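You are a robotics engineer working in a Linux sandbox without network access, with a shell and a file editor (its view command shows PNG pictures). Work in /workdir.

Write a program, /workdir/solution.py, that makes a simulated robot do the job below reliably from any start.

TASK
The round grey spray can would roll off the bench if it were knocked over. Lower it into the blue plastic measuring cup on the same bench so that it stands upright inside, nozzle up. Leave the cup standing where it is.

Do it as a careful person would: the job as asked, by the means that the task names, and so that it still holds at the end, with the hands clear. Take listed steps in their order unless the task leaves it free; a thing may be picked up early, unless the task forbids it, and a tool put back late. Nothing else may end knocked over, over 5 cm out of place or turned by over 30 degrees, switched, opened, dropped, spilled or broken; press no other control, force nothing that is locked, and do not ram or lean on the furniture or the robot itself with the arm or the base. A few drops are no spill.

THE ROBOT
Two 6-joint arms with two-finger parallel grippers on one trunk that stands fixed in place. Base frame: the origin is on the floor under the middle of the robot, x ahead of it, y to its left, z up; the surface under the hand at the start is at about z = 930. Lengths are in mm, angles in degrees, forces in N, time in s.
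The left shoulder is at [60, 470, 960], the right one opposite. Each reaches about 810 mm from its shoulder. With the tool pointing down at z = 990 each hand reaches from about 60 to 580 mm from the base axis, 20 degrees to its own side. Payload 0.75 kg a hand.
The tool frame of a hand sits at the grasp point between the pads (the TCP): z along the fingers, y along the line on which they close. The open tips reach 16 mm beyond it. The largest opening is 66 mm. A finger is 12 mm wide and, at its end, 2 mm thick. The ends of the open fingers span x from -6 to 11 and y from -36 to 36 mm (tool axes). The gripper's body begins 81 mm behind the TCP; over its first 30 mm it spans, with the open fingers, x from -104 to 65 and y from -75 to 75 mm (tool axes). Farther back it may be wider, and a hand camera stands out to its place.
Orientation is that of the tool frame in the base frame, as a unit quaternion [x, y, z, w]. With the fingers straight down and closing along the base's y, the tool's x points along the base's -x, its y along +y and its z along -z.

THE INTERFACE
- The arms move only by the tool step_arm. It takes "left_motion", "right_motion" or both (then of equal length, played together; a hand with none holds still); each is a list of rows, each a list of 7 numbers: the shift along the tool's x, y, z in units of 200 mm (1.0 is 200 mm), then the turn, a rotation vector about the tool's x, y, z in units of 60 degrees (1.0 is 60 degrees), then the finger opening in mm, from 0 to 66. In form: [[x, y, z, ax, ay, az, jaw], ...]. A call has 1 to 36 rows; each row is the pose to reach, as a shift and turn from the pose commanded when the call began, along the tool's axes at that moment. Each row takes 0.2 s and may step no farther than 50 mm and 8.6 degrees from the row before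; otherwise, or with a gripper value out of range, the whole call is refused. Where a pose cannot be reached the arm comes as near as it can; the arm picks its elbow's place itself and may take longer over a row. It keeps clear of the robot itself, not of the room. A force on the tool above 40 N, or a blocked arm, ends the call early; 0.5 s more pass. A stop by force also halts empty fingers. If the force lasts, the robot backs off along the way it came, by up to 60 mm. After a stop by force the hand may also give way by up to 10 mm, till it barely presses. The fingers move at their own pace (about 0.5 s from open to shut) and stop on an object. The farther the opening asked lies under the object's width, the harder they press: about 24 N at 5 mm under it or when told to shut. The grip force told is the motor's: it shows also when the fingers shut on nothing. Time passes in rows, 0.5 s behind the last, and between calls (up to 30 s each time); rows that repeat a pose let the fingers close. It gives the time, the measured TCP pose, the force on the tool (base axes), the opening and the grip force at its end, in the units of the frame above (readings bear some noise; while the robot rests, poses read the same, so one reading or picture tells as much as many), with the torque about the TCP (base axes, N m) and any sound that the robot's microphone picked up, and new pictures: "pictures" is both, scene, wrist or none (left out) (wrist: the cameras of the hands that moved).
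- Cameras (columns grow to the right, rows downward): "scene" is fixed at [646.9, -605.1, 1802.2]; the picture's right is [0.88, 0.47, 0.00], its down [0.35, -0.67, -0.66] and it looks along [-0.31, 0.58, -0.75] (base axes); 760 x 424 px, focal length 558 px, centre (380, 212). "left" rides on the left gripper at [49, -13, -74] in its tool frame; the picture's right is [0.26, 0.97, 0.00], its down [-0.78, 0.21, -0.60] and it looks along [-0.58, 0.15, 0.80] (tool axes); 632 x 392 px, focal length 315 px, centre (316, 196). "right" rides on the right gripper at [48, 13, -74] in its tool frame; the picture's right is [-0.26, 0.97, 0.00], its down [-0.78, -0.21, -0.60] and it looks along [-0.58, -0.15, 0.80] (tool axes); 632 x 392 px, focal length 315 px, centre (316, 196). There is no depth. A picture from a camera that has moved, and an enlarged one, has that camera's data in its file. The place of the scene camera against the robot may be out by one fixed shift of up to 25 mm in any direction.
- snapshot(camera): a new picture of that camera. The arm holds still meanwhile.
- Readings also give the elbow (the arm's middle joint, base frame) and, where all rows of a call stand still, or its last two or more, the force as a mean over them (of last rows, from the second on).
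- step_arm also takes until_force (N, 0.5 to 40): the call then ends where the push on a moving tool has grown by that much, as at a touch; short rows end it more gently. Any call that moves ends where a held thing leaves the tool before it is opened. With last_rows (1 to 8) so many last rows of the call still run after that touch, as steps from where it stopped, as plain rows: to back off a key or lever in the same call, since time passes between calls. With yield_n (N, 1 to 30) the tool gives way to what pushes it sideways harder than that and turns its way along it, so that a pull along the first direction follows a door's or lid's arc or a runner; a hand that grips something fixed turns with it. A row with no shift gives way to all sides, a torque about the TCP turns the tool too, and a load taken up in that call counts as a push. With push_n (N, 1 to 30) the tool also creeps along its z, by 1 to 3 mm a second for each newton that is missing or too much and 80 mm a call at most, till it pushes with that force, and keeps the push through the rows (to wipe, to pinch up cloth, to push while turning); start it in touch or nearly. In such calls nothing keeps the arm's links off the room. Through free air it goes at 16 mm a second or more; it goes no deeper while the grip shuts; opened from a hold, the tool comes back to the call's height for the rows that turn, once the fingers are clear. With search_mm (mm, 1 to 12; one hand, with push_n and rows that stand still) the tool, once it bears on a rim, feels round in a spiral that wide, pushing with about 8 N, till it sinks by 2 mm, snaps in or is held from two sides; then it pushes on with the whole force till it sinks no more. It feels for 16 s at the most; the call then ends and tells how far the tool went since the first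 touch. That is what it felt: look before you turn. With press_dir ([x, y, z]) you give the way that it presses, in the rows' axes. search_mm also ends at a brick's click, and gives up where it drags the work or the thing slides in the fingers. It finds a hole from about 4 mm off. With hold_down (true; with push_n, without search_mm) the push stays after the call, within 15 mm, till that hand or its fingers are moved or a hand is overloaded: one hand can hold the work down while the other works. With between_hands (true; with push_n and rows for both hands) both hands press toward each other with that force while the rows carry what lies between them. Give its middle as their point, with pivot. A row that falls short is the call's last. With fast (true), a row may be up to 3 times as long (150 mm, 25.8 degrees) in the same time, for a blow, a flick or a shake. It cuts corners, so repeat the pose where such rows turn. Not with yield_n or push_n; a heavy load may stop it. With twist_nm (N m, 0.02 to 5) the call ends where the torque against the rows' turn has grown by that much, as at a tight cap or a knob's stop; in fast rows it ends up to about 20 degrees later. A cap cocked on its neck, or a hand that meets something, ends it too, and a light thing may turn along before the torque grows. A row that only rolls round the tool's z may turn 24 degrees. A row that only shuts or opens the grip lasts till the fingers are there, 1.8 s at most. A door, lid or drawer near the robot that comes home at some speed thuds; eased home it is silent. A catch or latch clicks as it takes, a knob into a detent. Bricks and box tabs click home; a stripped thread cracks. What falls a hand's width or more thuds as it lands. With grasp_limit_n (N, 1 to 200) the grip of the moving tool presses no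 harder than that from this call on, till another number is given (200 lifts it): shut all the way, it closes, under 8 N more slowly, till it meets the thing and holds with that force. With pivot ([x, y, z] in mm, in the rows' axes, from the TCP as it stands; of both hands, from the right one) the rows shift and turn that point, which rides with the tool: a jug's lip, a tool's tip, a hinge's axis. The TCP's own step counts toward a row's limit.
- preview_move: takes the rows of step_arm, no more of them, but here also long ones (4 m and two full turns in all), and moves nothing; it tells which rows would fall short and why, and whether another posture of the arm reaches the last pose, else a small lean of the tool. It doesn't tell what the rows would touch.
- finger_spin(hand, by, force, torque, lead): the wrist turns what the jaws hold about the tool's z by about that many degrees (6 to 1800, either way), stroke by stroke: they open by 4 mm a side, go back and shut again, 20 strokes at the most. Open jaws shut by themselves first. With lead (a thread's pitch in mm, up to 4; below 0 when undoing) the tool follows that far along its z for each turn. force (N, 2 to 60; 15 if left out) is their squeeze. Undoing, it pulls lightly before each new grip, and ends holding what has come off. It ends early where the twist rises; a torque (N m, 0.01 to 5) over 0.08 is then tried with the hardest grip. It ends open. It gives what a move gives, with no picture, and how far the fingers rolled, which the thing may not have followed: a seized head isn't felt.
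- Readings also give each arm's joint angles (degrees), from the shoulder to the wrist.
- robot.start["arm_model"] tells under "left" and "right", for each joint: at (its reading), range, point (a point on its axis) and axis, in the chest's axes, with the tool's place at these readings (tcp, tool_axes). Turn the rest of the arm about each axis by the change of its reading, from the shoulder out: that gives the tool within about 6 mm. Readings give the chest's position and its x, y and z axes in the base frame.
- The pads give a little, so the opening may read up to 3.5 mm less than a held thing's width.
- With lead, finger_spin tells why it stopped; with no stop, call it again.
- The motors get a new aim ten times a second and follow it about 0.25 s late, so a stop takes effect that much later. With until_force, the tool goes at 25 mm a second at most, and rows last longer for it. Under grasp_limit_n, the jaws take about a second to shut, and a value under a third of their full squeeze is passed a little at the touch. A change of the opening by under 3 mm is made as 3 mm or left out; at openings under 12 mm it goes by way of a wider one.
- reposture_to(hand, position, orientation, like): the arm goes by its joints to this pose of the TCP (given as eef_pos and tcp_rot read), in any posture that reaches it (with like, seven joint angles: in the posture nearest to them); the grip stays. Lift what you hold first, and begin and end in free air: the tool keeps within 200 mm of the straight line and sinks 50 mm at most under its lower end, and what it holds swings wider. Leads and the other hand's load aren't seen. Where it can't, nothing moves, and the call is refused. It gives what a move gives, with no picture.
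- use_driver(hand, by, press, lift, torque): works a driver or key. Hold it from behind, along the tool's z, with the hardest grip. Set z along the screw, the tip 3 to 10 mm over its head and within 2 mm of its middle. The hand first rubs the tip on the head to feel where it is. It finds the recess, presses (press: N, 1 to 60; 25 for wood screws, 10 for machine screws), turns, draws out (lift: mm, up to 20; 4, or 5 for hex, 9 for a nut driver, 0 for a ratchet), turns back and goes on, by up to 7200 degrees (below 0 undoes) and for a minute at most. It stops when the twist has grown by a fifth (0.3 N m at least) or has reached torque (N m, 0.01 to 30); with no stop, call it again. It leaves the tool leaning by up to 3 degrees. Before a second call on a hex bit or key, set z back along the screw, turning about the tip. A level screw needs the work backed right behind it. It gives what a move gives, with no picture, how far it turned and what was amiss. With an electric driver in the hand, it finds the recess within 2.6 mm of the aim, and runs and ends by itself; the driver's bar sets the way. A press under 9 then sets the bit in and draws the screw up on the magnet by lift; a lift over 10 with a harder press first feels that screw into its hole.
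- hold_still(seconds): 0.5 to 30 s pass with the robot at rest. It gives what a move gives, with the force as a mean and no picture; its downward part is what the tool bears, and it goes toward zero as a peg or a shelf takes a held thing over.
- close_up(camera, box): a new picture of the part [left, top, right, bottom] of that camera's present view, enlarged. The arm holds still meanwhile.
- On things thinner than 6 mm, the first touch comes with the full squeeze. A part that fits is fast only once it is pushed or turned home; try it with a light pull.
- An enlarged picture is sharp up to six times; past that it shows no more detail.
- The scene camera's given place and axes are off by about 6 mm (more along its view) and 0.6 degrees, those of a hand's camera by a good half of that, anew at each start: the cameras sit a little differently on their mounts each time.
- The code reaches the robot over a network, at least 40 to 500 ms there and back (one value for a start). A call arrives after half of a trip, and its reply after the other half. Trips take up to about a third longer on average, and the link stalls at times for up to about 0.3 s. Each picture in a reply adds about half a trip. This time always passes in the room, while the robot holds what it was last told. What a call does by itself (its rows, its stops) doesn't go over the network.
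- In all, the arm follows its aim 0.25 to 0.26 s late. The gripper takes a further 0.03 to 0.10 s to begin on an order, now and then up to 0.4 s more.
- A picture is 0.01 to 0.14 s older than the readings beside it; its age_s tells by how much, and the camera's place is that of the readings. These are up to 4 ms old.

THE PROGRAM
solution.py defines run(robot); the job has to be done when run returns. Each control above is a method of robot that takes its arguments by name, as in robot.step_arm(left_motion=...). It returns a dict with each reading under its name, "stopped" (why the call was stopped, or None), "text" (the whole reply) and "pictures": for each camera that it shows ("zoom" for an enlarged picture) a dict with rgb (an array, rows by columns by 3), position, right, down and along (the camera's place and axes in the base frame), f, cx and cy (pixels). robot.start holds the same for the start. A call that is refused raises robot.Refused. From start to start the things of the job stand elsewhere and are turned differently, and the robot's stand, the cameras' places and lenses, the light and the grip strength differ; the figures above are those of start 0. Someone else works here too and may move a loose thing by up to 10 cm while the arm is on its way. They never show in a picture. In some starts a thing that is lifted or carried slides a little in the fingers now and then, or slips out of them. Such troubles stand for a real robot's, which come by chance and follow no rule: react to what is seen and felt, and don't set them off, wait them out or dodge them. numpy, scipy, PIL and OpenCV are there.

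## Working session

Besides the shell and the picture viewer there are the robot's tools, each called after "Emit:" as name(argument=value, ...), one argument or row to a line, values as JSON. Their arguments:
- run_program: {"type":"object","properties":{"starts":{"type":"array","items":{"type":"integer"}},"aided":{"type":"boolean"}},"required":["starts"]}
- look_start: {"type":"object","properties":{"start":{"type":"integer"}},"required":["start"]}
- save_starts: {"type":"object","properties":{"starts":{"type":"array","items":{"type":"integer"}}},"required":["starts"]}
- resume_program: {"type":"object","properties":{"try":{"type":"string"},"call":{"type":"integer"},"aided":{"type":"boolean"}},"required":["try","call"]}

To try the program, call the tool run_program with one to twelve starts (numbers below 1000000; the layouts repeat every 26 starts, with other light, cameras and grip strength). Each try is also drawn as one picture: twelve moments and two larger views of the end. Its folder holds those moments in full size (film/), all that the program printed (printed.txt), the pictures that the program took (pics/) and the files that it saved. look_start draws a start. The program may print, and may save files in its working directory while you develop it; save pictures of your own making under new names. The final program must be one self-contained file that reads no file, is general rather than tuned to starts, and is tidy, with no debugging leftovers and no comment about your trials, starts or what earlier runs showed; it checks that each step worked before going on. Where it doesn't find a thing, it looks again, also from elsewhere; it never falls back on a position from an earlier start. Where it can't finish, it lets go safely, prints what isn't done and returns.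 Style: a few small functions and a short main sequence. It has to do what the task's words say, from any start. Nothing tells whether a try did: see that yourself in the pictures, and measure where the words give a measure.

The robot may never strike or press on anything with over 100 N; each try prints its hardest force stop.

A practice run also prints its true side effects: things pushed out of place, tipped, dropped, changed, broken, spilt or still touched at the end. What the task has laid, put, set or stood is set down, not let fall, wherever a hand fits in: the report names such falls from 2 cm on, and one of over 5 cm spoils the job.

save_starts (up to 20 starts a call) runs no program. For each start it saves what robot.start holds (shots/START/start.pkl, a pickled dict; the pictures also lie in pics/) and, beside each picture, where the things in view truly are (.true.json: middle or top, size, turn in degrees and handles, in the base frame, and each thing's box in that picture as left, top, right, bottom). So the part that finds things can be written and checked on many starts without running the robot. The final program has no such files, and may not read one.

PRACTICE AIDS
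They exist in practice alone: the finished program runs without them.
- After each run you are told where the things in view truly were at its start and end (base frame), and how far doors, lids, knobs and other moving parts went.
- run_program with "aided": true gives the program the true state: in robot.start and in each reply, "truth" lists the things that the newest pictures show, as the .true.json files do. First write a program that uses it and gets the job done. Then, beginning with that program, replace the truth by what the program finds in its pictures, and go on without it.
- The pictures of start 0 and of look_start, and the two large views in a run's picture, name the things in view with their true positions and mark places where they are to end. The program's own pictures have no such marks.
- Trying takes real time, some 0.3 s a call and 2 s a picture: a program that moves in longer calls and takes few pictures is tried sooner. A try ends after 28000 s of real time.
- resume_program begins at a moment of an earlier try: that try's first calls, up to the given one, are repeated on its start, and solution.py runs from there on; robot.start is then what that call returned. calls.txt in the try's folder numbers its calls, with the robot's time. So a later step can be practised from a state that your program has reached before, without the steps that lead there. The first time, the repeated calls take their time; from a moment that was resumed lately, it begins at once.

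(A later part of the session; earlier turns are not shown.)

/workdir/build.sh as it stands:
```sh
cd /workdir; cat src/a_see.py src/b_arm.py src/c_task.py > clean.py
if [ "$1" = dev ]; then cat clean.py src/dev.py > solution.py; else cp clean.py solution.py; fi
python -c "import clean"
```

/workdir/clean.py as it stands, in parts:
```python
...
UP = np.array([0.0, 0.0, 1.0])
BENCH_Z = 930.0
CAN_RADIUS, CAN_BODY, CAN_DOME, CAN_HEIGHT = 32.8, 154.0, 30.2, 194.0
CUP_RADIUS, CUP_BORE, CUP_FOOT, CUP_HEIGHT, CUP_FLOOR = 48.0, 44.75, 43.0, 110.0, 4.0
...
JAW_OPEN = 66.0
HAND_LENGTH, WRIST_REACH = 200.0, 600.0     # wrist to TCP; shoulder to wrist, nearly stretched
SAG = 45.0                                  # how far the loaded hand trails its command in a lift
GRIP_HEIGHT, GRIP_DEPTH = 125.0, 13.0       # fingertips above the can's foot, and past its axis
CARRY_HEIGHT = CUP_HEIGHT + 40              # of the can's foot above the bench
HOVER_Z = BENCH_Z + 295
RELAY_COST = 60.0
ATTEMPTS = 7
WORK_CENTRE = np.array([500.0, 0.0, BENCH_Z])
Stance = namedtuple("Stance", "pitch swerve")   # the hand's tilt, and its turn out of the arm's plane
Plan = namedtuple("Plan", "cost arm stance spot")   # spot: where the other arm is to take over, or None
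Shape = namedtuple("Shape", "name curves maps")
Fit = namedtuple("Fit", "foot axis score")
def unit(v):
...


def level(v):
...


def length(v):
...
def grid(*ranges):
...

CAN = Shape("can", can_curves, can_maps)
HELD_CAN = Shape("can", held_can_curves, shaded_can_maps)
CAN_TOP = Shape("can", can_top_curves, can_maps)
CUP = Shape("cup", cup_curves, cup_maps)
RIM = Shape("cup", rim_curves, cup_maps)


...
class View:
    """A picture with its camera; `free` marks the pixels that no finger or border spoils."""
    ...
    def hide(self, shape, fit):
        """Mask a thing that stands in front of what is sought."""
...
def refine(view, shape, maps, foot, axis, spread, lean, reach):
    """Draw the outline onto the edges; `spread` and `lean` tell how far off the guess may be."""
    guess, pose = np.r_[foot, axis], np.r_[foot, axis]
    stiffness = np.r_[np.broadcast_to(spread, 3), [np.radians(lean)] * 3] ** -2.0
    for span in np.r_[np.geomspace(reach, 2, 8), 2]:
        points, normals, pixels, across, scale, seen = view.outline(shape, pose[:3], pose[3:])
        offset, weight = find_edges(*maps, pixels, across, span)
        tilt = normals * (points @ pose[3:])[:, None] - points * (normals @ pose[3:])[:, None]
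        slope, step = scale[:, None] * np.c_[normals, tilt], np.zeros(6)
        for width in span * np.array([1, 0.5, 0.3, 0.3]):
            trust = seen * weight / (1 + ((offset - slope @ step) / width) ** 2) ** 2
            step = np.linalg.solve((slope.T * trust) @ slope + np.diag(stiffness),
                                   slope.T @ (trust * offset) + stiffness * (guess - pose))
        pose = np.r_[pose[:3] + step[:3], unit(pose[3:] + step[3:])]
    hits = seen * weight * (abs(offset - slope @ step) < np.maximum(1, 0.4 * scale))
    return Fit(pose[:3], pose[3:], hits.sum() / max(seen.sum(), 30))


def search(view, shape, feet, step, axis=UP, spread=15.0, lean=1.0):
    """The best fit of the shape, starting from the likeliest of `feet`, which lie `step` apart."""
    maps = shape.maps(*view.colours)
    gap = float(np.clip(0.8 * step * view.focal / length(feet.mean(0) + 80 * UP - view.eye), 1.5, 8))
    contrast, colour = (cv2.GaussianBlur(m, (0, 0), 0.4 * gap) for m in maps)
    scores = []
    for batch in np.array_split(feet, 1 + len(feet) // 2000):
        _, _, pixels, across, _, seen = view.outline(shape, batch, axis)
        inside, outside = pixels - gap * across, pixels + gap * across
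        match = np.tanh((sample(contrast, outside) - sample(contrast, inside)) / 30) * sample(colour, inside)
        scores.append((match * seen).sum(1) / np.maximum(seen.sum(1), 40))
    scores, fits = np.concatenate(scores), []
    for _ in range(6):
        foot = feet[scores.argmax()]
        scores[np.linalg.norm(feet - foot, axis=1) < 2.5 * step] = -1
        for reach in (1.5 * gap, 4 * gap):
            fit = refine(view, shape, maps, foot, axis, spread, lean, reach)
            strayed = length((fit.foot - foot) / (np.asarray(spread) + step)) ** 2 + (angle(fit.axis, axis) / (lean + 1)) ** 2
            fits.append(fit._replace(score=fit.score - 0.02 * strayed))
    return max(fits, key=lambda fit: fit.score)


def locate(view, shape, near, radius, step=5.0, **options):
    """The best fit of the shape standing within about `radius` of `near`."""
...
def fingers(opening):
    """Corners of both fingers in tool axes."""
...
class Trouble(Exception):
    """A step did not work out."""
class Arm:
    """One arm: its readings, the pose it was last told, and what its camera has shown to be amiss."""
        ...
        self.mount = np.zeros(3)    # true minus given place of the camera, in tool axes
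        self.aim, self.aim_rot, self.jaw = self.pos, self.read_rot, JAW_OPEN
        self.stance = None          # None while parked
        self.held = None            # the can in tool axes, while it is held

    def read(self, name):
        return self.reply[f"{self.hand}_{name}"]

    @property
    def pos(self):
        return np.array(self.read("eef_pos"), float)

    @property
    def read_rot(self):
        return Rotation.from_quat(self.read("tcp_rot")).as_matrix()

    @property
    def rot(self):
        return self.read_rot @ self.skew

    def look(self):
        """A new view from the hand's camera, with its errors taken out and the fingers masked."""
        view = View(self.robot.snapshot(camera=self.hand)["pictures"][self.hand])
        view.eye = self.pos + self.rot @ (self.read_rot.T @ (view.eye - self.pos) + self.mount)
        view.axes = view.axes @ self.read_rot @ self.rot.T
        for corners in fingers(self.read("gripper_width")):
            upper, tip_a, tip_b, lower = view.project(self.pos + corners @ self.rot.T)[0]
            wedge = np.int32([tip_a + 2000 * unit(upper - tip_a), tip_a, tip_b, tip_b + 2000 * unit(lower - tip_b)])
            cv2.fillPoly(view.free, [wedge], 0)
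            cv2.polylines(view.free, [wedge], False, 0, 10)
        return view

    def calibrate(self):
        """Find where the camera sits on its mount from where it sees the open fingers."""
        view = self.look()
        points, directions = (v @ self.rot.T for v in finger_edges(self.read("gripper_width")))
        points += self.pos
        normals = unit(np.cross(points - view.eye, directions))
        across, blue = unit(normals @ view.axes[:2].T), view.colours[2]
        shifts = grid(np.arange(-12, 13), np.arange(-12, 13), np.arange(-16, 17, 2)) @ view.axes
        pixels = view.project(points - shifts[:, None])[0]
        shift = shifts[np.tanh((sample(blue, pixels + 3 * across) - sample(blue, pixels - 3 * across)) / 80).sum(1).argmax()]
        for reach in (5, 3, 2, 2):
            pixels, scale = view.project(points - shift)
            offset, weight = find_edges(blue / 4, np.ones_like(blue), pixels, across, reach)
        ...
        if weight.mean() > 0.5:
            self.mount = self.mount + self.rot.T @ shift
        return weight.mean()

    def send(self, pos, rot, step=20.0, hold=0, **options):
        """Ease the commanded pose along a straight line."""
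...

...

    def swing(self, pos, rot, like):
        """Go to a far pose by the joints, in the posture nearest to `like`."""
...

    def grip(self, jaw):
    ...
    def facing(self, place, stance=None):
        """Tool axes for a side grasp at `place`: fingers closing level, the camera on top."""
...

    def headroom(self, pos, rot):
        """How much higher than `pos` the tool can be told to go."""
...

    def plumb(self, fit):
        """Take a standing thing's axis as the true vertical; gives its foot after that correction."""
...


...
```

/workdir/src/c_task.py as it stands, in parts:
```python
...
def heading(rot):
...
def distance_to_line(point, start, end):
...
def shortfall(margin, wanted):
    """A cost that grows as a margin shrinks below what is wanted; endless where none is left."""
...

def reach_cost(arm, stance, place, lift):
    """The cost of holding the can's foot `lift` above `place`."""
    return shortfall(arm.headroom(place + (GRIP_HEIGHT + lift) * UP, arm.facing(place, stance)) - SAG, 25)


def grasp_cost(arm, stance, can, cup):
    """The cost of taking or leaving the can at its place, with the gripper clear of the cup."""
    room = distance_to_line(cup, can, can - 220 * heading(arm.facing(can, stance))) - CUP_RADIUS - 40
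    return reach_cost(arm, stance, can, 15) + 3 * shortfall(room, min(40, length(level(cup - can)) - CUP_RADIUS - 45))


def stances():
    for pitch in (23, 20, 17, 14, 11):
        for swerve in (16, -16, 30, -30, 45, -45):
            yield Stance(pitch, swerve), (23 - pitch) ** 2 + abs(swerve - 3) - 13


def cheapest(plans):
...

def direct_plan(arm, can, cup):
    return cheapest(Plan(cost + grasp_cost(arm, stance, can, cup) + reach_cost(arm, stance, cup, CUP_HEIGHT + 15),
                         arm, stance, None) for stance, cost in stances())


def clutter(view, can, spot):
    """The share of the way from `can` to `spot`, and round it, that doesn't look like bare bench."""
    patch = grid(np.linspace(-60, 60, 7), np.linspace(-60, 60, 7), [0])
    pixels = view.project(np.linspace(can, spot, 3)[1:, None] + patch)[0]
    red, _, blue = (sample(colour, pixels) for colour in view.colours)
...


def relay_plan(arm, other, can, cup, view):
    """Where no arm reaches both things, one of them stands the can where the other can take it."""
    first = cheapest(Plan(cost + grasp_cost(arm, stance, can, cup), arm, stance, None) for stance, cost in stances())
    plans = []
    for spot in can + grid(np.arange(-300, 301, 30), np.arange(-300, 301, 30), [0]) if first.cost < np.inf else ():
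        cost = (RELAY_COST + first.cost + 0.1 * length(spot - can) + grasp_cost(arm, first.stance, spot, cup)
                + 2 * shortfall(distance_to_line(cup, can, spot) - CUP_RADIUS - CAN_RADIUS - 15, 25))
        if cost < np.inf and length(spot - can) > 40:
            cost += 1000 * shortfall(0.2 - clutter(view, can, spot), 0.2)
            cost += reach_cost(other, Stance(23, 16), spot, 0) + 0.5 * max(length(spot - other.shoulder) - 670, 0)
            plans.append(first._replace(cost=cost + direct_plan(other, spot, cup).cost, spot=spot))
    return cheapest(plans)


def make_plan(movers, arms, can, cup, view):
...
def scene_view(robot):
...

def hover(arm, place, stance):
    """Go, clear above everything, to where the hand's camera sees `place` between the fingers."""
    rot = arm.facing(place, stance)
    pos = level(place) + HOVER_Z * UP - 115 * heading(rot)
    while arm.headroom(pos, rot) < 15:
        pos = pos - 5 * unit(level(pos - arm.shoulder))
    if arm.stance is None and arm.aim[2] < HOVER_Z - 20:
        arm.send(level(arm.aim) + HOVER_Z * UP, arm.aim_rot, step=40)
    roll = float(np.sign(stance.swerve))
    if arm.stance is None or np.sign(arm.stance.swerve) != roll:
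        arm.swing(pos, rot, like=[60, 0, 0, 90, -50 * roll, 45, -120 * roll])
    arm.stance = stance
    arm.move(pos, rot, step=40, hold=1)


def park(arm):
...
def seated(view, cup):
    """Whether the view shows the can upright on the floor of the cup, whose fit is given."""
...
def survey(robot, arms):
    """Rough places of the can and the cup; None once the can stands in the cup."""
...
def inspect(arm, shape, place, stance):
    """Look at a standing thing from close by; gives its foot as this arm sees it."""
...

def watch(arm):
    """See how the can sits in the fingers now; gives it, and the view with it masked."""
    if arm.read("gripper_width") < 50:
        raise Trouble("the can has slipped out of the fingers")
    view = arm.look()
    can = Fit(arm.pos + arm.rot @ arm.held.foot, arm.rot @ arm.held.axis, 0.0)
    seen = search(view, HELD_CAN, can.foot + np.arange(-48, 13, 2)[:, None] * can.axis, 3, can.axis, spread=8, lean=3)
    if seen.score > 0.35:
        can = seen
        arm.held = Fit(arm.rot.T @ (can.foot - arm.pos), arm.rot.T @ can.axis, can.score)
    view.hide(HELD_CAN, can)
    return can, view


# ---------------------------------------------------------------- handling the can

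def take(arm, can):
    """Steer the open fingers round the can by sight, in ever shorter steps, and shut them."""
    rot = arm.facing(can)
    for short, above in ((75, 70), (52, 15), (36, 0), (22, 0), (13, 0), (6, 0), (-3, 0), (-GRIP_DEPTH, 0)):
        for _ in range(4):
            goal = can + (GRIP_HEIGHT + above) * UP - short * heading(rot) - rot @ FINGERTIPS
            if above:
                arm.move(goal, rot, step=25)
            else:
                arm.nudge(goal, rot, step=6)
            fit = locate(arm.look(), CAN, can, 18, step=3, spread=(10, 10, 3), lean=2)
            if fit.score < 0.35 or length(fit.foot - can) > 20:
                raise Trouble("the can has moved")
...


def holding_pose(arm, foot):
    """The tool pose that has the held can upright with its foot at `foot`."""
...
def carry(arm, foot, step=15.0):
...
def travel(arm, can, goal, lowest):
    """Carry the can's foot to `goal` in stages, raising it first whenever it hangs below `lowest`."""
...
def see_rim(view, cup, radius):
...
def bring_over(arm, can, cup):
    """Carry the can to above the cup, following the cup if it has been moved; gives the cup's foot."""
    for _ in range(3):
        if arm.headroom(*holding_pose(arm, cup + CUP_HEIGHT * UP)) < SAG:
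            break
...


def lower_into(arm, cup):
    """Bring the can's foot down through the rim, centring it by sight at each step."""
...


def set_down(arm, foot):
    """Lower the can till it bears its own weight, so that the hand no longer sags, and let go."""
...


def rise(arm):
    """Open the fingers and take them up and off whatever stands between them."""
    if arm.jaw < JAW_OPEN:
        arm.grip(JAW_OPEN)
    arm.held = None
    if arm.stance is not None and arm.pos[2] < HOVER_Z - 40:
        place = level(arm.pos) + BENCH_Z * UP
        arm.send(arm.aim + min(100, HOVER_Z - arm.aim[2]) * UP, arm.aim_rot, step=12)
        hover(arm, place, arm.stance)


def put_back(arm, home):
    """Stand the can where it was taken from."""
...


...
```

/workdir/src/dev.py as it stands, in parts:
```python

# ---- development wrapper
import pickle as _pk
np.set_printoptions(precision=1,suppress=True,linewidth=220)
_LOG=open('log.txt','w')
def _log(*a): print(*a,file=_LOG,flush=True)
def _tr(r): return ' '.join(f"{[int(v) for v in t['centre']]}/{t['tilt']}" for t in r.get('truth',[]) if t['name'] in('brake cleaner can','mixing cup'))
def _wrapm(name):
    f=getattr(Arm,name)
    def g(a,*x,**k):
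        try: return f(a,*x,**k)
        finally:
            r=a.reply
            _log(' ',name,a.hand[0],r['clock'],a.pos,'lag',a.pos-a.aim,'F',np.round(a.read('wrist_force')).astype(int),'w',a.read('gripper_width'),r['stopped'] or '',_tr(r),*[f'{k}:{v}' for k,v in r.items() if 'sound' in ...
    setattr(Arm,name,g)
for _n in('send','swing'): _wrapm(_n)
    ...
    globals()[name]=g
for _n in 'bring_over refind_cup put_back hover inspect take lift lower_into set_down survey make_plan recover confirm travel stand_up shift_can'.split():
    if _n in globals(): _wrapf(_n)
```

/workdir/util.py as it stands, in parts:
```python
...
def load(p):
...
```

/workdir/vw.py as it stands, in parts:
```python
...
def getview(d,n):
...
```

View /workdir/pics/m.png

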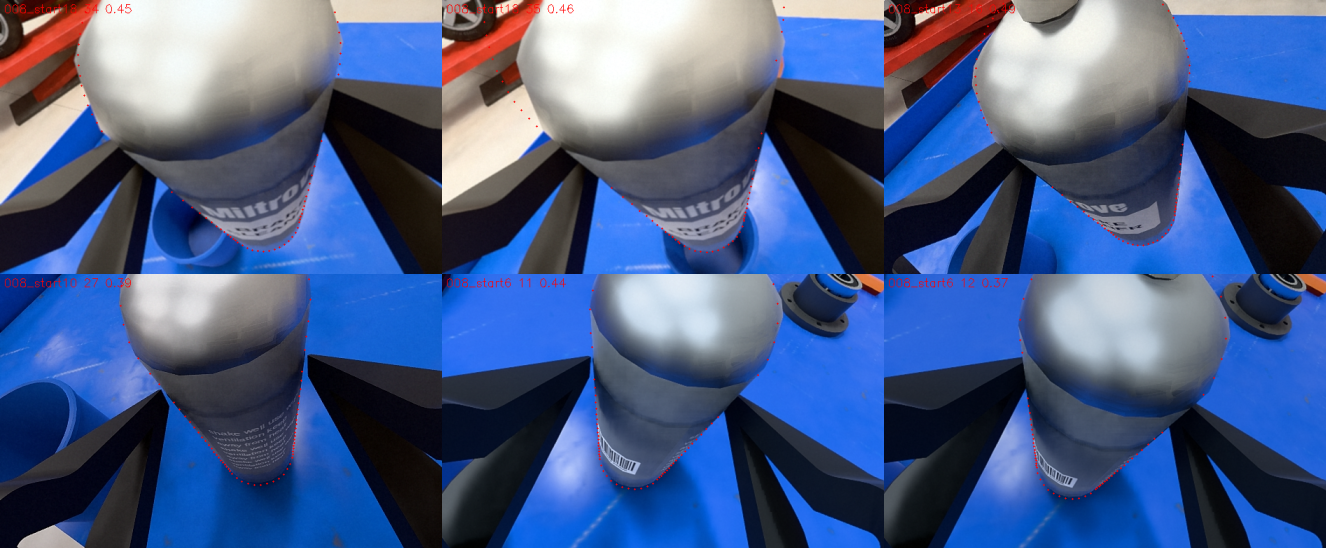

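```bash
cd /workdir && cat > t12.py <<'E'
import glob,re,sys,numpy as np
from clean import *; from vw import getview
from multiprocessing import Pool
NEAR=Shape('can',can_curves,shaded_can_maps)
def one(d):
    out=[]
    for l in open(d+'/log.txt'):
        m=re.match(r'\s+see (\d+) can ',l)
        if not m or int(m.group(1))>(45 if d.endswith(('t6','t5')) else 15): continue
        v,_,f,p=getview(d,m.group(1))
        if v.focal>400: continue
        r=[]
        for sh in (NEAR,HELD_CAN):
            s=search(v,sh,p['feet'].astype(float),p['step'],**p['k']) if p['feet'] is not None else locate(v,sh,WORK_CENTRE,380,**p['k'])
            r.append('%d(%.0f)'%(100*s.score,length(s.foot+125*s.axis-f.foot-125*f.axis)))
        out.append('%s:%d>%s'%(m.group(1),100*f.score,','.join(r)))
    return d[5:]+' '+' '.join(out)
if __name__=='__main__':
    with Pool() as p: print(*p.map(one,sorted(glob.glob('runs/'+sys.argv[1]))),sep='\n')
E
time python t12.py '008*'; python vw.py 3 0.6 008_start6 34 42 50
```

```text
008_start0 5:92>93(1),87(0) 6:88>88(1),80(0) 7:92>94(1),92(0) 8:89>93(1),97(1) 9:88>87(1),88(1) 10:88>93(0),90(0) 11:88>81(3),80(1) 12:80>81(1),73(1) 13:82>86(0),75(1)
008_start1 5:92>90(1),81(1) 6:90>87(0),78(0) 7:94>99(1),95(1) 8:98>99(1),95(1) 9:90>90(4),88(0) 10:85>81(1),73(2) 11:82>89(0),68(1) 12:82>87(0),78(1) 13:71>85(0),72(0)
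008_start10 5:69>77(1),78(2) 6:65>67(0),67(1) 7:59>61(1),65(1) 8:57>61(2),59(1) 9:51>58(0),50(1) 10:42>49(0),47(1) 11:44>50(1),43(1) 12:35>52(1),46(1) 13:49>69(0),62(1)
008_start13 5:73>71(0),74(2) 6:72>72(0),72(1) 7:62>69(1),69(1) 8:60>69(2),66(2) 9:58>53(0),63(1) 10:53>57(0),52(1) 11:44>48(0),44(1) 12:43>52(0),47(1) 13:35>46(1),44(1) 14:42>48(1),48(1)
008_start18 5:74>65(1),66(1) 6:75>67(1),66(0) 7:67>72(0),71(0) 8:80>83(0),84(0) 9:77>86(0),87(0) 10:75>81(0),79(0) 11:66>76(0),76(2) 12:66>83(4),73(3) 13:65>75(1),68(2) 14:60>78(3),67(0)
008_start19 5:85>91(0),84(1) 6:79>88(0),87(1) 7:79>87(0),91(0) 8:64>84(1),85(2) 9:52>82(1),73(1) 10:59>79(0),77(1) 11:54>69(0),64(1) 12:53>75(0),66(0) 13:63>74(1),64(2)
008_start2 
008_start3 5:89>88(1),78(0) 6:84>82(0),71(0) 7:92>94(1),89(0) 8:93>97(1),99(0) 9:92>92(0),92(0) 10:89>81(0),80(0) 11:86>74(0),68(1) 12:85>75(1),64(1) 13:88>77(1),71(2)
008_start4 5:89>85(1),78(1) 6:81>79(1),72(1) 7:82>89(0),91(4) 8:89>99(0),98(0) 9:87>90(3),87(1) 10:81>86(2),81(0) 11:79>81(3),81(0) 12:74>77(0),71(1) 13:80>90(0),74(1) 14:76>81(0),70(0)
008_start5 5:65>67(0),66(2) 6:60>64(0),61(1) 7:62>63(1),60(2) 8:58>63(1),54(1) 9:58>61(2),56(0) 10:43>50(0),54(0) 11:43>46(1),52(1) 12:35>45(2),47(2) 13:39>52(1),49(1) 23:94>87(2),84(1) 24:86>85(1),77(0) 25:84>92(2),91(1) 26:84>95(1),94(1) 27:79>90(1),85(2) 28:78>85(1),80(1) 29:79>81(0),80(0) 30:72>73(0),73(1) 31:72>76(0),65(1)
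008_start6 5:71>81(1),72(0) 6:62>68(0),63(0) 7:59>75(3),68(1) 8:58>75(2),60(2) 9:50>67(2),56(1) 10:46>60(1),51(0) 11:43>64(0),46(1) 12:37>58(1),50(1) 13:31>59(0),52(0) 18:70>82(1),74(0) 19:60>68(1),57(0) 20:61>74(1),64(1) 21:57>75(1),57(1) 22:51>66(1),64(1) 23:43>61(1),53(1) 24:41>65(1),47(1) 25:35>56(2),56(0) 26:36>56(0),52(0) 34:65>77(1),50(16) 36:23>25(3),15(22) 42:49>62(20),66(42) 44:29>32(3),24(0)
008_start7 5:87>81(4),76(1) 6:72>76(2),67(1) 7:69>86(1),82(1) 8:69>82(1),84(1) 9:69>82(1),76(1) 10:58>73(1),69(4) 11:63>82(0),74(1) 12:60>81(0),68(6) 13:52>80(0),68(1)
real	0m44.731s
user	1m13.197s
sys	0m1.474s
```

View /workdir/pics/m.png

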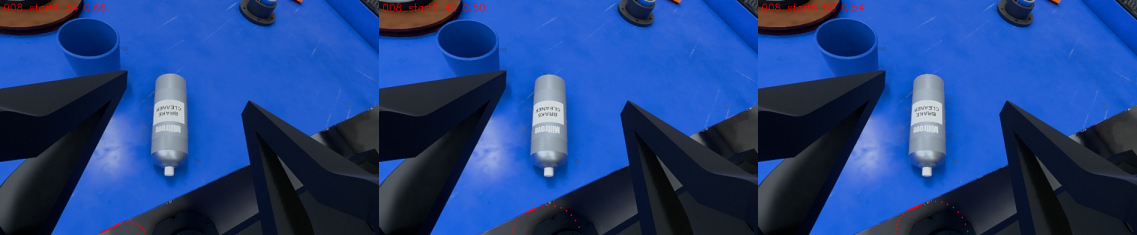

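```bash
cd /workdir && grep -h "left the tool" runs/008_start1/log.txt | head -1 | cut -c1-330; cp -r src src_008 && python - <<'E'
import re
def sub(f,pairs):
    s=open(f).read()
    for a,b in pairs:
        assert s.count(a)==1,(f,a,s.count(a))
        s=s.replace(a,b)
    open(f,'w').write(s)
sub('src/a_see.py',[
("CAN_RADIUS, CAN_BODY, CAN_DOME, CAN_HEIGHT = 32.8, 154.0, 30.2, 194.0","CAN_RADIUS, CAN_BODY, CAN_DOME = 32.8, 154.0, 30.2"),
("HAND_LENGTH, WRIST_REACH = 200.0, 600.0     # wrist to TCP; shoulder to wrist, nearly stretched\n",
 "HAND_LENGTH = 200.0                         # wrist to TCP\nEASY_REACH, FULL_REACH = 522.0, 565.0       # shoulder to wrist; farther out, joint friction reads as a blow\n"),
("CARRY_HEIGHT = CUP_HEIGHT + 40 ","CARRY_HEIGHT = CUP_HEIGHT + 30 "),
('Shape = namedtuple("Shape", "name curves maps")','Shape = namedtuple("Shape", "name curves maps points")   # points: how many ought to be in view'),
('''CAN = Shape("can", can_curves, can_maps)
HELD_CAN = Shape("can", held_can_curves, shaded_can_maps)
CAN_TOP = Shape("can", can_top_curves, can_maps)
CUP = Shape("cup", cup_curves, cup_maps)
RIM = Shape("cup", rim_curves, cup_maps)
''','''CAN = Shape("can", can_curves, can_maps, 55)
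NEAR_CAN = Shape("can", can_curves, shaded_can_maps, 30)
HELD_CAN = Shape("can", held_can_curves, shaded_can_maps, 50)
CAN_TOP = Shape("can", can_top_curves, can_maps, 30)
CUP = Shape("cup", cup_curves, cup_maps, 55)
RIM = Shape("cup", rim_curves, cup_maps, 30)
'''),
("hits.sum() / max(seen.sum(), 30)","hits.sum() / max(seen.sum(), shape.points)"),
("np.maximum(seen.sum(1), 40))","np.maximum(seen.sum(1), shape.points + 10))"),
])
s=open('src/b_arm.py').read()
a=s.index("    def send("); b=s.index("    def swing(")
s=s[:a]+'''    def send(self, pos, rot, step=20.0, hold=0):
        """Ease the commanded pose along a straight line; go on more slowly where a stretched arm stalls."""
        for pace in (step, step / 2, step / 3):
            shift = self.aim_rot.T @ (pos - self.aim)
            turn = Rotation.from_matrix(self.aim_rot.T @ rot).as_rotvec(degrees=True)
            count = int(np.clip(np.ceil(1.5 * max(length(shift) / pace, length(turn) / 6)), 1, 36 - hold))
            shares = np.minimum(np.arange(1, count + hold + 1) / count, 1)
            shares = shares ** 2 * (3 - 2 * shares)
            rows = [np.r_[share * shift / 200, share * turn / 60, self.jaw].tolist() for share in shares]
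            self.reply = self.robot.step_arm(**{f"{self.hand}_motion": rows})
            if not self.reply["stopped"]:
                self.aim, self.aim_rot = pos, rot
                return
            self.aim, self.aim_rot = self.pos, self.read_rot
            if "force" not in self.reply["stopped"] or self.stretch(self.pos, self.rot) < EASY_REACH - 20:
                break
        raise Trouble(f"the {self.hand} arm {self.reply['stopped']}")

    def move(self, pos, rot, step=20.0, hold=0):
        self.send(pos, rot @ self.skew.T, step, hold)

    def nudge(self, pos, rot, step=8.0):
        """Go by what the readings lack, which takes out the sag of the soft joints."""
        self.send(pos + np.clip(self.aim - self.pos, -SAG - 20, SAG + 20), rot @ self.rot.T @ self.aim_rot, step)

'''+s[b:]
a=s.index("    def headroom("); b=s.index("    def plumb(")
s=s[:a]+'''    def stretch(self, pos, rot):
        """How far the wrist is from the shoulder at this tool pose."""
        return length(pos - HAND_LENGTH * rot @ self.skew[2] - self.shoulder)

    def drawn_in(self, pos, rot, reach=EASY_REACH):
        """`pos`, moved level toward the shoulder till the arm stretches no farther than `reach`."""
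        wrist = pos - HAND_LENGTH * rot @ self.skew[2] - self.shoulder
        excess = length(level(wrist)) - np.sqrt(max(reach ** 2 - wrist[2] ** 2, 0))
        return pos - max(excess, 0) * unit(level(wrist))

'''+s[b:]
s=s.replace('''    def look(self):''','''    @property
    def holding(self):
        return self.held is not None and self.read("gripper_width") > 50

    def look(self):''').replace("            self.mount = self.mount + self.rot.T @ shift\n        return weight.mean()\n","            self.mount = self.mount + self.rot.T @ shift\n")
open('src/b_arm.py','w').write(s)

s=open('src/c_task.py').read()
def fn(name,new):
    global s
    m=re.search(r'^def '+name+r'\(.*?(?=^\n\n|\Z)',s,re.S|re.M); assert m,name
    s=s[:m.start()]+new.lstrip('\n')+s[m.end()+(0 if new else 2):]
fn('reach_cost','''
def reach_cost(arm, stance, place, lift):
    """The cost of holding the can's foot `lift` above `place`."""
    stretch = arm.stretch(place + (GRIP_HEIGHT + lift) * UP, arm.facing(place, stance))
    return 0.3 * shortfall(FULL_REACH - stretch, FULL_REACH - EASY_REACH) ** 2
''')
fn('grasp_cost','''
def grasp_cost(arm, stance, can, cup):
    """The cost of taking or leaving the can at its place, with the gripper's body clear of the cup."""
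    back = -heading(arm.facing(can, stance))
    room = distance_to_line(cup, can + 70 * back, can + 220 * back) - CUP_RADIUS - 40
    return reach_cost(arm, stance, can, 15) + 3 * shortfall(room, 40)


def passing_cost(cup, start, end):
    """The cost of carrying the can past the cup below its rim."""
    return 3 * shortfall(distance_to_line(cup, start, end) - CUP_FOOT - CAN_RADIUS, 40)
''')
fn('direct_plan','''
def direct_plan(arm, can, cup):
    plans = []
    for stance, cost in stances():
        top = arm.drawn_in(can + (GRIP_HEIGHT + CARRY_HEIGHT) * UP, arm.facing(can, stance))
        cost += grasp_cost(arm, stance, can, cup) + passing_cost(cup, can, top)
        plans.append(Plan(cost + reach_cost(arm, stance, cup, CARRY_HEIGHT), arm, stance, None))
    return cheapest(plans)
''')
fn('relay_plan','''
def relay_plan(arm, other, can, cup, view):
    """Where no arm reaches both things with ease, one of them stands the can where the other can take it."""
    first = cheapest(Plan(cost + grasp_cost(arm, stance, can, cup), arm, stance, None) for stance, cost in stances())
    plans = []
    for spot in can + grid(np.arange(-300, 301, 30), np.arange(-300, 301, 30), [0]):
        cost = RELAY_COST + first.cost + 0.1 * length(spot - can) + passing_cost(cup, can, spot)
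        cost += grasp_cost(arm, first.stance, spot, cup) + reach_cost(other, Stance(23, 16), spot, 60)
        if cost < np.inf and length(spot - can) > 40:
            cost += 1000 * shortfall(0.2 - clutter(view, can, spot), 0.2)
            plans.append(first._replace(cost=cost, spot=spot))
    plans = sorted(plans, key=lambda plan: plan.cost)[:40]
    return cheapest(plan._replace(cost=plan.cost + direct_plan(other, plan.spot, cup).cost) for plan in plans)
''')
fn('hover','''
def hover(arm, place, stance):
    """Go, clear above everything, to where the hand's camera sees `place` between the fingers."""
    rot = arm.facing(place, stance)
    pos = arm.drawn_in(level(place) + HOVER_Z * UP - 115 * heading(rot), rot, EASY_REACH + 15)
    if arm.stance is None and arm.aim[2] < HOVER_Z - 20:
        arm.send(level(arm.aim) + HOVER_Z * UP, arm.aim_rot, step=40)
    roll = float(np.sign(stance.swerve))
    if arm.stance is None or np.sign(arm.stance.swerve) != roll:
        arm.swing(arm.drawn_in(pos, rot, 460), rot, like=[60, 0, 0, 90, -50 * roll, 45, -120 * roll])
    arm.stance = stance
    arm.move(pos, rot, step=40, hold=1)
''')
fn('watch','''
def watch(arm):
    """See how the can sits in the fingers now; gives it, and the view with it masked."""
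    if not arm.holding:
        raise Trouble("the can has slipped out of the fingers")
    view = arm.look()
    can = Fit(arm.pos + arm.rot @ arm.held.foot, arm.rot @ arm.held.axis, 0.0)
    feet = can.foot + (slide(arm) - np.arange(-4, 46, 2))[:, None] * can.axis
    seen = search(view, HELD_CAN, feet, 3, can.axis, spread=(6, 6, 2), lean=3)
    if seen.score > 0.33:
        can = seen
        arm.held = Fit(arm.rot.T @ (can.foot - arm.pos), arm.rot.T @ can.axis, can.score)
    view.hide(HELD_CAN, can)
    return can, view
''')
s=s.replace('def watch(arm):','''def slide(arm):
    """How far the held can has slid down in the fingers."""
    return -arm.held.foot @ arm.held.axis - GRIP_HEIGHT


def watch(arm):''')
s=s.replace("fit = locate(arm.look(), CAN, can, 18, step=3, spread=(10, 10, 3), lean=2)\n            if fit.score < 0.35","fit = locate(arm.look(), NEAR_CAN, can, 18, step=3, spread=(10, 10, 3), lean=2)\n            if fit.score < 0.33")
fn('lift','''
def above(arm, place, height):
    """Where the can's foot is held `height` over `place`: nearer, if the arm would have to stretch."""
    pos, rot = holding_pose(arm, place + height * UP)
    return place + height * UP + arm.drawn_in(pos, rot) - pos


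def lift(arm, can, height):
    """Raise the can by `height`; a grip that slides on the way is not trusted any further."""
    top = above(arm, can, height)
    arm.move(*holding_pose(arm, can + (top - can) * 15 / height + SAG * UP), step=15)
    if top[2] - watch(arm)[0].foot[2] > 10 and slide(arm) < 20:
        arm.nudge(*holding_pose(arm, top), step=20)
    can = watch(arm)[0]
    if slide(arm) > 20:
        raise Trouble("the can is sliding out of the fingers")
    return can
''')
s=s.replace("if arm.headroom(*holding_pose(arm, cup + CUP_HEIGHT * UP)) < SAG:","if arm.stretch(*holding_pose(arm, cup + CUP_HEIGHT * UP)) > FULL_REACH:")
fn('lower_into','''
def centre_over(arm, cup):
    """Bring the can's foot down to the rim, centring it by sight at each step; gives the cup's foot."""
    for gap, tolerance in ((22, 8), (14, 5), (7, 3.5)):
        for _ in range(5):
            can, view = carry(arm, cup + (CUP_HEIGHT + gap) * UP, step=10)
            cup = see_rim(view, cup, 24)
            if cup is None:
                raise Trouble("the cup's rim is out of sight")
            if length(level(can.foot - cup)) < tolerance:
                break
        if length(level(can.foot - cup)) > tolerance + 4:
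            raise Trouble("the can could not be centred over the cup")
    return cup
''')
fn('set_down','''
def lower(arm, foot):
    """Lower the can toward `foot` till something bears it, so that the hand no longer sags.

    Gives how far above `foot` that is.
    """
    pos, rot = holding_pose(arm, foot)
    reach = max(arm.stretch(arm.pos, arm.rot), arm.stretch(pos + 20 * UP, rot))
    for _ in range(25):
        gap = arm.pos[2] - pos[2]
        if gap > 30:
            arm.nudge(arm.drawn_in(pos + max(gap - 22, 20) * UP, rot, reach), rot, step=10)
        else:
            arm.move(level(pos) + min(arm.aim[2] - 5, pos[2] - 2) * UP, rot, step=6)
        if arm.pos[2] - arm.aim[2] > (5 if gap > 30 else 0):
            return arm.pos[2] - pos[2]
        if gap < -30:
            break
    raise Trouble("the can found nothing to stand on")


def let_go(arm):
    arm.grip(JAW_OPEN)
    arm.held = None


def set_down(arm, foot):
    if lower(arm, foot) > 25:
        raise Trouble("the can met something on its way down")
    let_go(arm)
''')
fn('rise','''
def rise(arm):
    """Take the open fingers up and off whatever stands between them."""
    if arm.stance is not None and arm.pos[2] < HOVER_Z - 50:
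        place = level(arm.pos) + BENCH_Z * UP
        arm.send(level(arm.aim) + max(BENCH_Z + 210, arm.pos[2] + 40) * UP, arm.aim_rot, step=12)
        hover(arm, place, arm.stance)
''')
a=s.index('def put_back(')
s=s[:a]+'''def withdraw(arm):
    """Leave the can standing, if it is still held, and take the hand out of the way."""
    for _ in range(3):
        try:
            if arm.holding:
                lower(arm, level(watch(arm)[0].foot) + BENCH_Z * UP)
            if arm.jaw < JAW_OPEN:
                let_go(arm)
            rise(arm)
            park(arm)
            return
        except (Trouble, arm.robot.Refused) as trouble:
            print(trouble)


def hand_over(arm, home, spot):
    """Carry the can low over the bench and stand it at `spot`."""
    travel(arm, lift(arm, home, 25), spot + 25 * UP, home[2] + 8)
    set_down(arm, spot)


def insert(arm, home, cup):
    """Stand the can in the cup or, failing that, back where it was; gives the cup's foot."""
    try:
        cup = centre_over(arm, bring_over(arm, lift(arm, home, CARRY_HEIGHT), cup))
        set_down(arm, cup + CUP_FLOOR * UP)
        return cup
    except Trouble:
        if arm.holding:
            can, top = watch(arm)[0], above(arm, home, CARRY_HEIGHT)
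            if distance_to_line(can.foot, home, top) > 25:
                travel(arm, can, top, home[2] + CUP_HEIGHT + 12)
            set_down(arm, home)
        raise


def transfer(robot, arms, can, cup):
    """Move the can once, into the cup or to the other arm; True if it is then seen in the cup."""
    view = scene_view(robot)
    view.hide(CAN, Fit(can, UP, 1.0))
    _, arm, stance, _ = make_plan(arms, arms, can, cup, view)
    park(arms[1 - arms.index(arm)])
    cup = inspect(arm, CUP, cup, stance)
    can = inspect(arm, CAN, can, stance)
    plan = make_plan([arm], arms, can, cup, view)
    if plan.stance != stance:
        can = inspect(arm, CAN, can, plan.stance)
    home = take(arm, can)
    if plan.spot is not None:
        hand_over(arm, home, level(plan.spot) + home[2] * UP)
        return False
    cup = insert(arm, home, level(cup) + home[2] * UP)
    rise(arm)
    view = arm.look()
    fit = locate(view, CUP, cup, 30, lean=2)
    return fit.score > 0.3 and seated(view, fit)


def run(robot):
    arms = [Arm(robot, "left"), Arm(robot, "right")]
    for _ in range(ATTEMPTS):
        done = False
        try:
            places = survey(robot, arms)
            done = places is None or transfer(robot, arms, *places)
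        except (Trouble, robot.Refused) as trouble:
            print(trouble)
        for arm in arms:
            withdraw(arm)
        if done:
            print("Done: the can stands upright in the cup.")
            return
    print("Not done: the can does not stand in the cup.")
'''
s=s.replace("for short, above in ((75, 70)","for short, high in ((75, 70)").replace("(GRIP_HEIGHT + above) * UP - short","(GRIP_HEIGHT + high) * UP - short").replace("            if above:\n","            if high:\n")
open('src/c_task.py','w').write(s)
sub('src/dev.py',[("'bring_over refind_cup put_back hover inspect take lift lower_into set_down","'bring_over refind_cup insert hand_over rise withdraw hover inspect take lift centre_over lower"),
("'w',a.read('gripper_width'),","'s',int(a.stretch(a.pos,a.rot)),'w',a.read('gripper_width'),"),
("# ---- development wrapper","# ---- development wrapper\nATTEMPTS=4\nimport builtins as _b\ndef print(*a,**k): _b.print(*(a if k else [str(a[0])[:100]]),**k)\n_run=run\ndef run(robot):\n    f=robot.step_arm\n    class R:\n        def __getattr__(s,n): return getattr(robot,n)\n        def step_arm(s,**k):\n            r=f(**k)\n            if r['stopped']: _log('  STOP',r['stopped'][:80])\n            return r\n    _run(R())")])
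E
sh build.sh dev; cat > t8.py <<'E'
from clean import *; from util import *; import pickle,time
np.set_printoptions(precision=0,suppress=True)
class F: pass
for i in range(26):
    rb=F(); rb.start=pickle.load(open(f'shots/{i}/start.pkl','rb')); T=json.load(open(f'shots/{i}/pics/000_scene.true.json'))['things']
    can,cup=(np.r_[t['centre'][:2],930] for t in T[:2]); v=View(rb.start['pictures']['scene']); v.hide(CAN,locate(v,CAN,can,40))
    arms=[Arm(rb,'left'),Arm(rb,'right')]; t0=time.time(); p=make_plan(arms,arms,can,cup,v)
    q=None if p.spot is None else make_plan(arms,arms,p.spot,cup,v)
    a=q or p
    print(i,can[:2],cup[:2],round(p.cost),p.arm.hand,tuple(p.stance),'' if q is None else (p.spot[:2],q.arm.hand,tuple(q.stance),q.spot),'s',int(p.arm.stretch(can+140*UP,p.arm.facing(can,p.stance))),int(a.arm.stretch(cup+265*UP,a.arm.facing(cup,a.stance))),round(time.time()-t0,1),[t['name'] for t in T[2:]])
E
python t8.py
```

```text
  send l 33.3 [ 430.2  -31.6 1175. ] lag [0. 0. 0.] F [-2  3 -2] w 0.0 stopped in row 7 (left hand): the held thing left the tool; the commanded pose is now the measured one [427, -34, 1027]/0 [444, 130, 985]/0
0 [ 422. -142.] [578. 121.] 135 right (23, 16) (array([362., -82.]), 'left', (17, 16), None) s 367 532 2.6 ['spare hub bearing', 'wheel hub']
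1 [421. -41.] [444. 130.] 0 left (23, 16)  s 489 461 0.0 ['spare hub bearing', 'wheel hub']
2 [584. -78.] [586. 103.] 236 right (23, 16) (array([494.,  12.]), 'left', (14, 16), None) s 515 538 2.1 []
3 [403. -84.] [358. 130.] 0 left (23, 16)  s 513 419 0.0 ['spare hub bearing', 'wheel hub']
4 [405.  51.] [489. 216.] 0 left (23, 16)  s 414 451 0.0 []
5 [594. -49.] [500.  72.] 206 right (17, 16) (array([444., -49.]), 'left', (23, 16), None) s 526 523 0.8 ['spare hub bearing']
6 [582.   3.] [591. 167.] 182 left (14, 16)  s 540 513 1.2 []
7 [520. -64.] [555.  96.] 117 right (23, 16) (array([460., -34.]), 'left', (17, 16), None) s 478 528 1.4 ['spare hub bearing', 'wheel hub']
8 [456.  61.] [587. 186.] 9 left (20, 16)  s 430 519 0.0 ['spare hub bearing', 'wheel hub']
9 [ 371. -123.] [404.  27.] 10 right (20, 16)  s 340 523 0.0 ['spare hub bearing', 'wheel hub']
10 [448. -33.] [366.  97.] 71 right (23, 16) (array([358., -93.]), 'left', (23, 16), None) s 451 440 1.3 ['spare hub bearing', 'wheel hub']
11 [476. -45.] [411. 197.] 0 left (23, 16)  s 522 415 0.0 ['wheel hub']
12 [420.  11.] [415. 211.] 0 left (23, 16)  s 450 411 0.0 ['spare hub bearing', 'wheel hub']
13 [451. -46.] [347. 118.] 72 right (23, 16) (array([331., -76.]), 'left', (23, 16), None) s 444 421 1.4 ['spare hub bearing', 'wheel hub']
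14 [ 436. -135.] [361.  30.] 0 right (23, 16)  s 380 515 0.0 ['spare hub bearing', 'wheel hub']
15 [ 346. -100.] [304.  32.] 0 right (23, 16)  s 349 495 0.0 ['spare hub bearing', 'wheel hub']
16 [ 342. -120.] [ 527. -109.] 0 right (23, 16)  s 335 520 0.0 []
17 [ 375. -119.] [425.  48.] 9 left (20, 16)  s 521 486 0.0 ['spare hub bearing', 'wheel hub']
18 [ 528. -203.] [485.  54.] 81 right (23, 16) (array([378., -83.]), 'left', (23, 16), None) s 410 524 0.9 ['spare hub bearing', 'wheel hub']
19 [465. -27.] [468.  91.] 66 right (23, 16) (array([405., -27.]), 'left', (23, 16), None) s 465 494 1.3 ['spare hub bearing', 'wheel hub']
20 [387.  20.] [576. 180.] 0 left (23, 16)  s 426 522 0.0 ['spare hub bearing', 'wheel hub']
21 [500. -18.] [533. 219.] 0 left (23, 16)  s 518 478 0.0 ['spare hub bearing', 'wheel hub']
22 [ 376. -110.] [483.  96.] 0 left (23, 16)  s 521 500 0.0 ['spare hub bearing', 'wheel hub']
23 [418.   8.] [586. 198.] 0 left (23, 16)  s 451 522 0.0 ['spare hub bearing', 'wheel hub']
24 [375.   8.] [509. 150.] 0 left (23, 16)  s 428 490 0.0 ['spare hub bearing', 'wheel hub']
25 [464. -44.] [487. 151.] 0 left (23, 16)  s 514 476 0.0 ['spare hub bearing', 'wheel hub']
```

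```bash
cd /workdir && sed -i 's/- CUP_FOOT - CAN_RADIUS, 40)/- CUP_FOOT - CAN_RADIUS, 30)/; s/np.linspace(-60, 60, 7), np.linspace(-60, 60, 7)/np.linspace(-80, 80, 7), np.linspace(-80, 80, 7)/; s/3 \* shortfall(room, 40)/3 * shortfall(room, 30)/; s/(GRIP_HEIGHT + CARRY_HEIGHT) \* UP, arm.facing(can, stance))/(GRIP_HEIGHT + CUP_HEIGHT + 15) * UP, arm.facing(can, stance))/' src/c_task.py && sed -i 's/^RELAY_COST = 60.0/RELAY_COST = 90.0/' src/a_see.py && sh build.sh dev && python t8.py | cut -d'[' -f1-4 | grep -vE '\] 0 (left|right)'; cat > t13.py <<'E'
from clean import *; from util import *; import pickle
from multiprocessing import Pool
def one(i):
    st=pickle.load(open(f'shots/{i}/start.pkl','rb')); T=json.load(open(f'shots/{i}/pics/000_scene.true.json'))['things']; v=View(st['pictures']['scene']); o=[]
    for sh,t in zip((CAN,CUP),T):
        f=locate(v,sh,WORK_CENTRE,380,spread=(20,20,3),lean=.5); o+=[f.score,length(level(f.foot-t['centre']))]
    return o
if __name__=='__main__':
    with Pool() as p: a=np.array(p.map(one,range(40)))
    print(np.sort(a[:,0])[:5].round(2),a[:,1].max(),np.sort(a[:,2])[:5].round(2),a[:,3].max())
E
python t13.py
```

```text
0 [ 422. -142.] [578. 121.] 165 right (23, 16) (array([362., -82.]), 'left', (17, 16), None) s 367 532 1.1 
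2 [584. -78.] [586. 103.] 266 right (23, 16) (array([494.,  12.]), 'left', (14, 16), None) s 515 538 1.8 
5 [594. -49.] [500.  72.] 295 right (17, 16) (array([444., -49.]), 'left', (23, 16), None) s 526 523 0.8 
6 [582.   3.] [591. 167.] 182 left (14, 16)  s 540 513 1.2 []
7 [520. -64.] [555.  96.] 146 right (23, 16) (array([490.,  -4.]), 'left', (17, 16), None) s 478 528 1.3 
8 [456.  61.] [587. 186.] 9 left (20, 16)  s 430 519 0.0 ['spare hub bearing', 'wheel hub']
9 [ 371. -123.] [404.  27.] 9 left (20, 16)  s 523 489 0.0 ['spare hub bearing', 'wheel hub']
10 [448. -33.] [366.  97.] 110 left (20, 30)  s 513 450 1.2 ['spare hub bearing', 'wheel hub']
13 [451. -46.] [347. 118.] 47 left (20, 30)  s 524 431 0.0 ['spare hub bearing', 'wheel hub']
17 [ 375. -119.] [425.  48.] 9 left (20, 16)  s 521 486 0.0 ['spare hub bearing', 'wheel hub']
18 [ 528. -203.] [485.  54.] 111 right (23, 16) (array([378., -83.]), 'left', (23, 16), None) s 410 524 0.8 
19 [465. -27.] [468.  91.] 96 right (23, 16) (array([405., -27.]), 'left', (23, 16), None) s 465 494 1.6 
[0.55 0.55 0.68 0.69 0.69] 31.877247761958685 [0.46 0.48 0.49 0.5  0.52] 27.31890164974341
```

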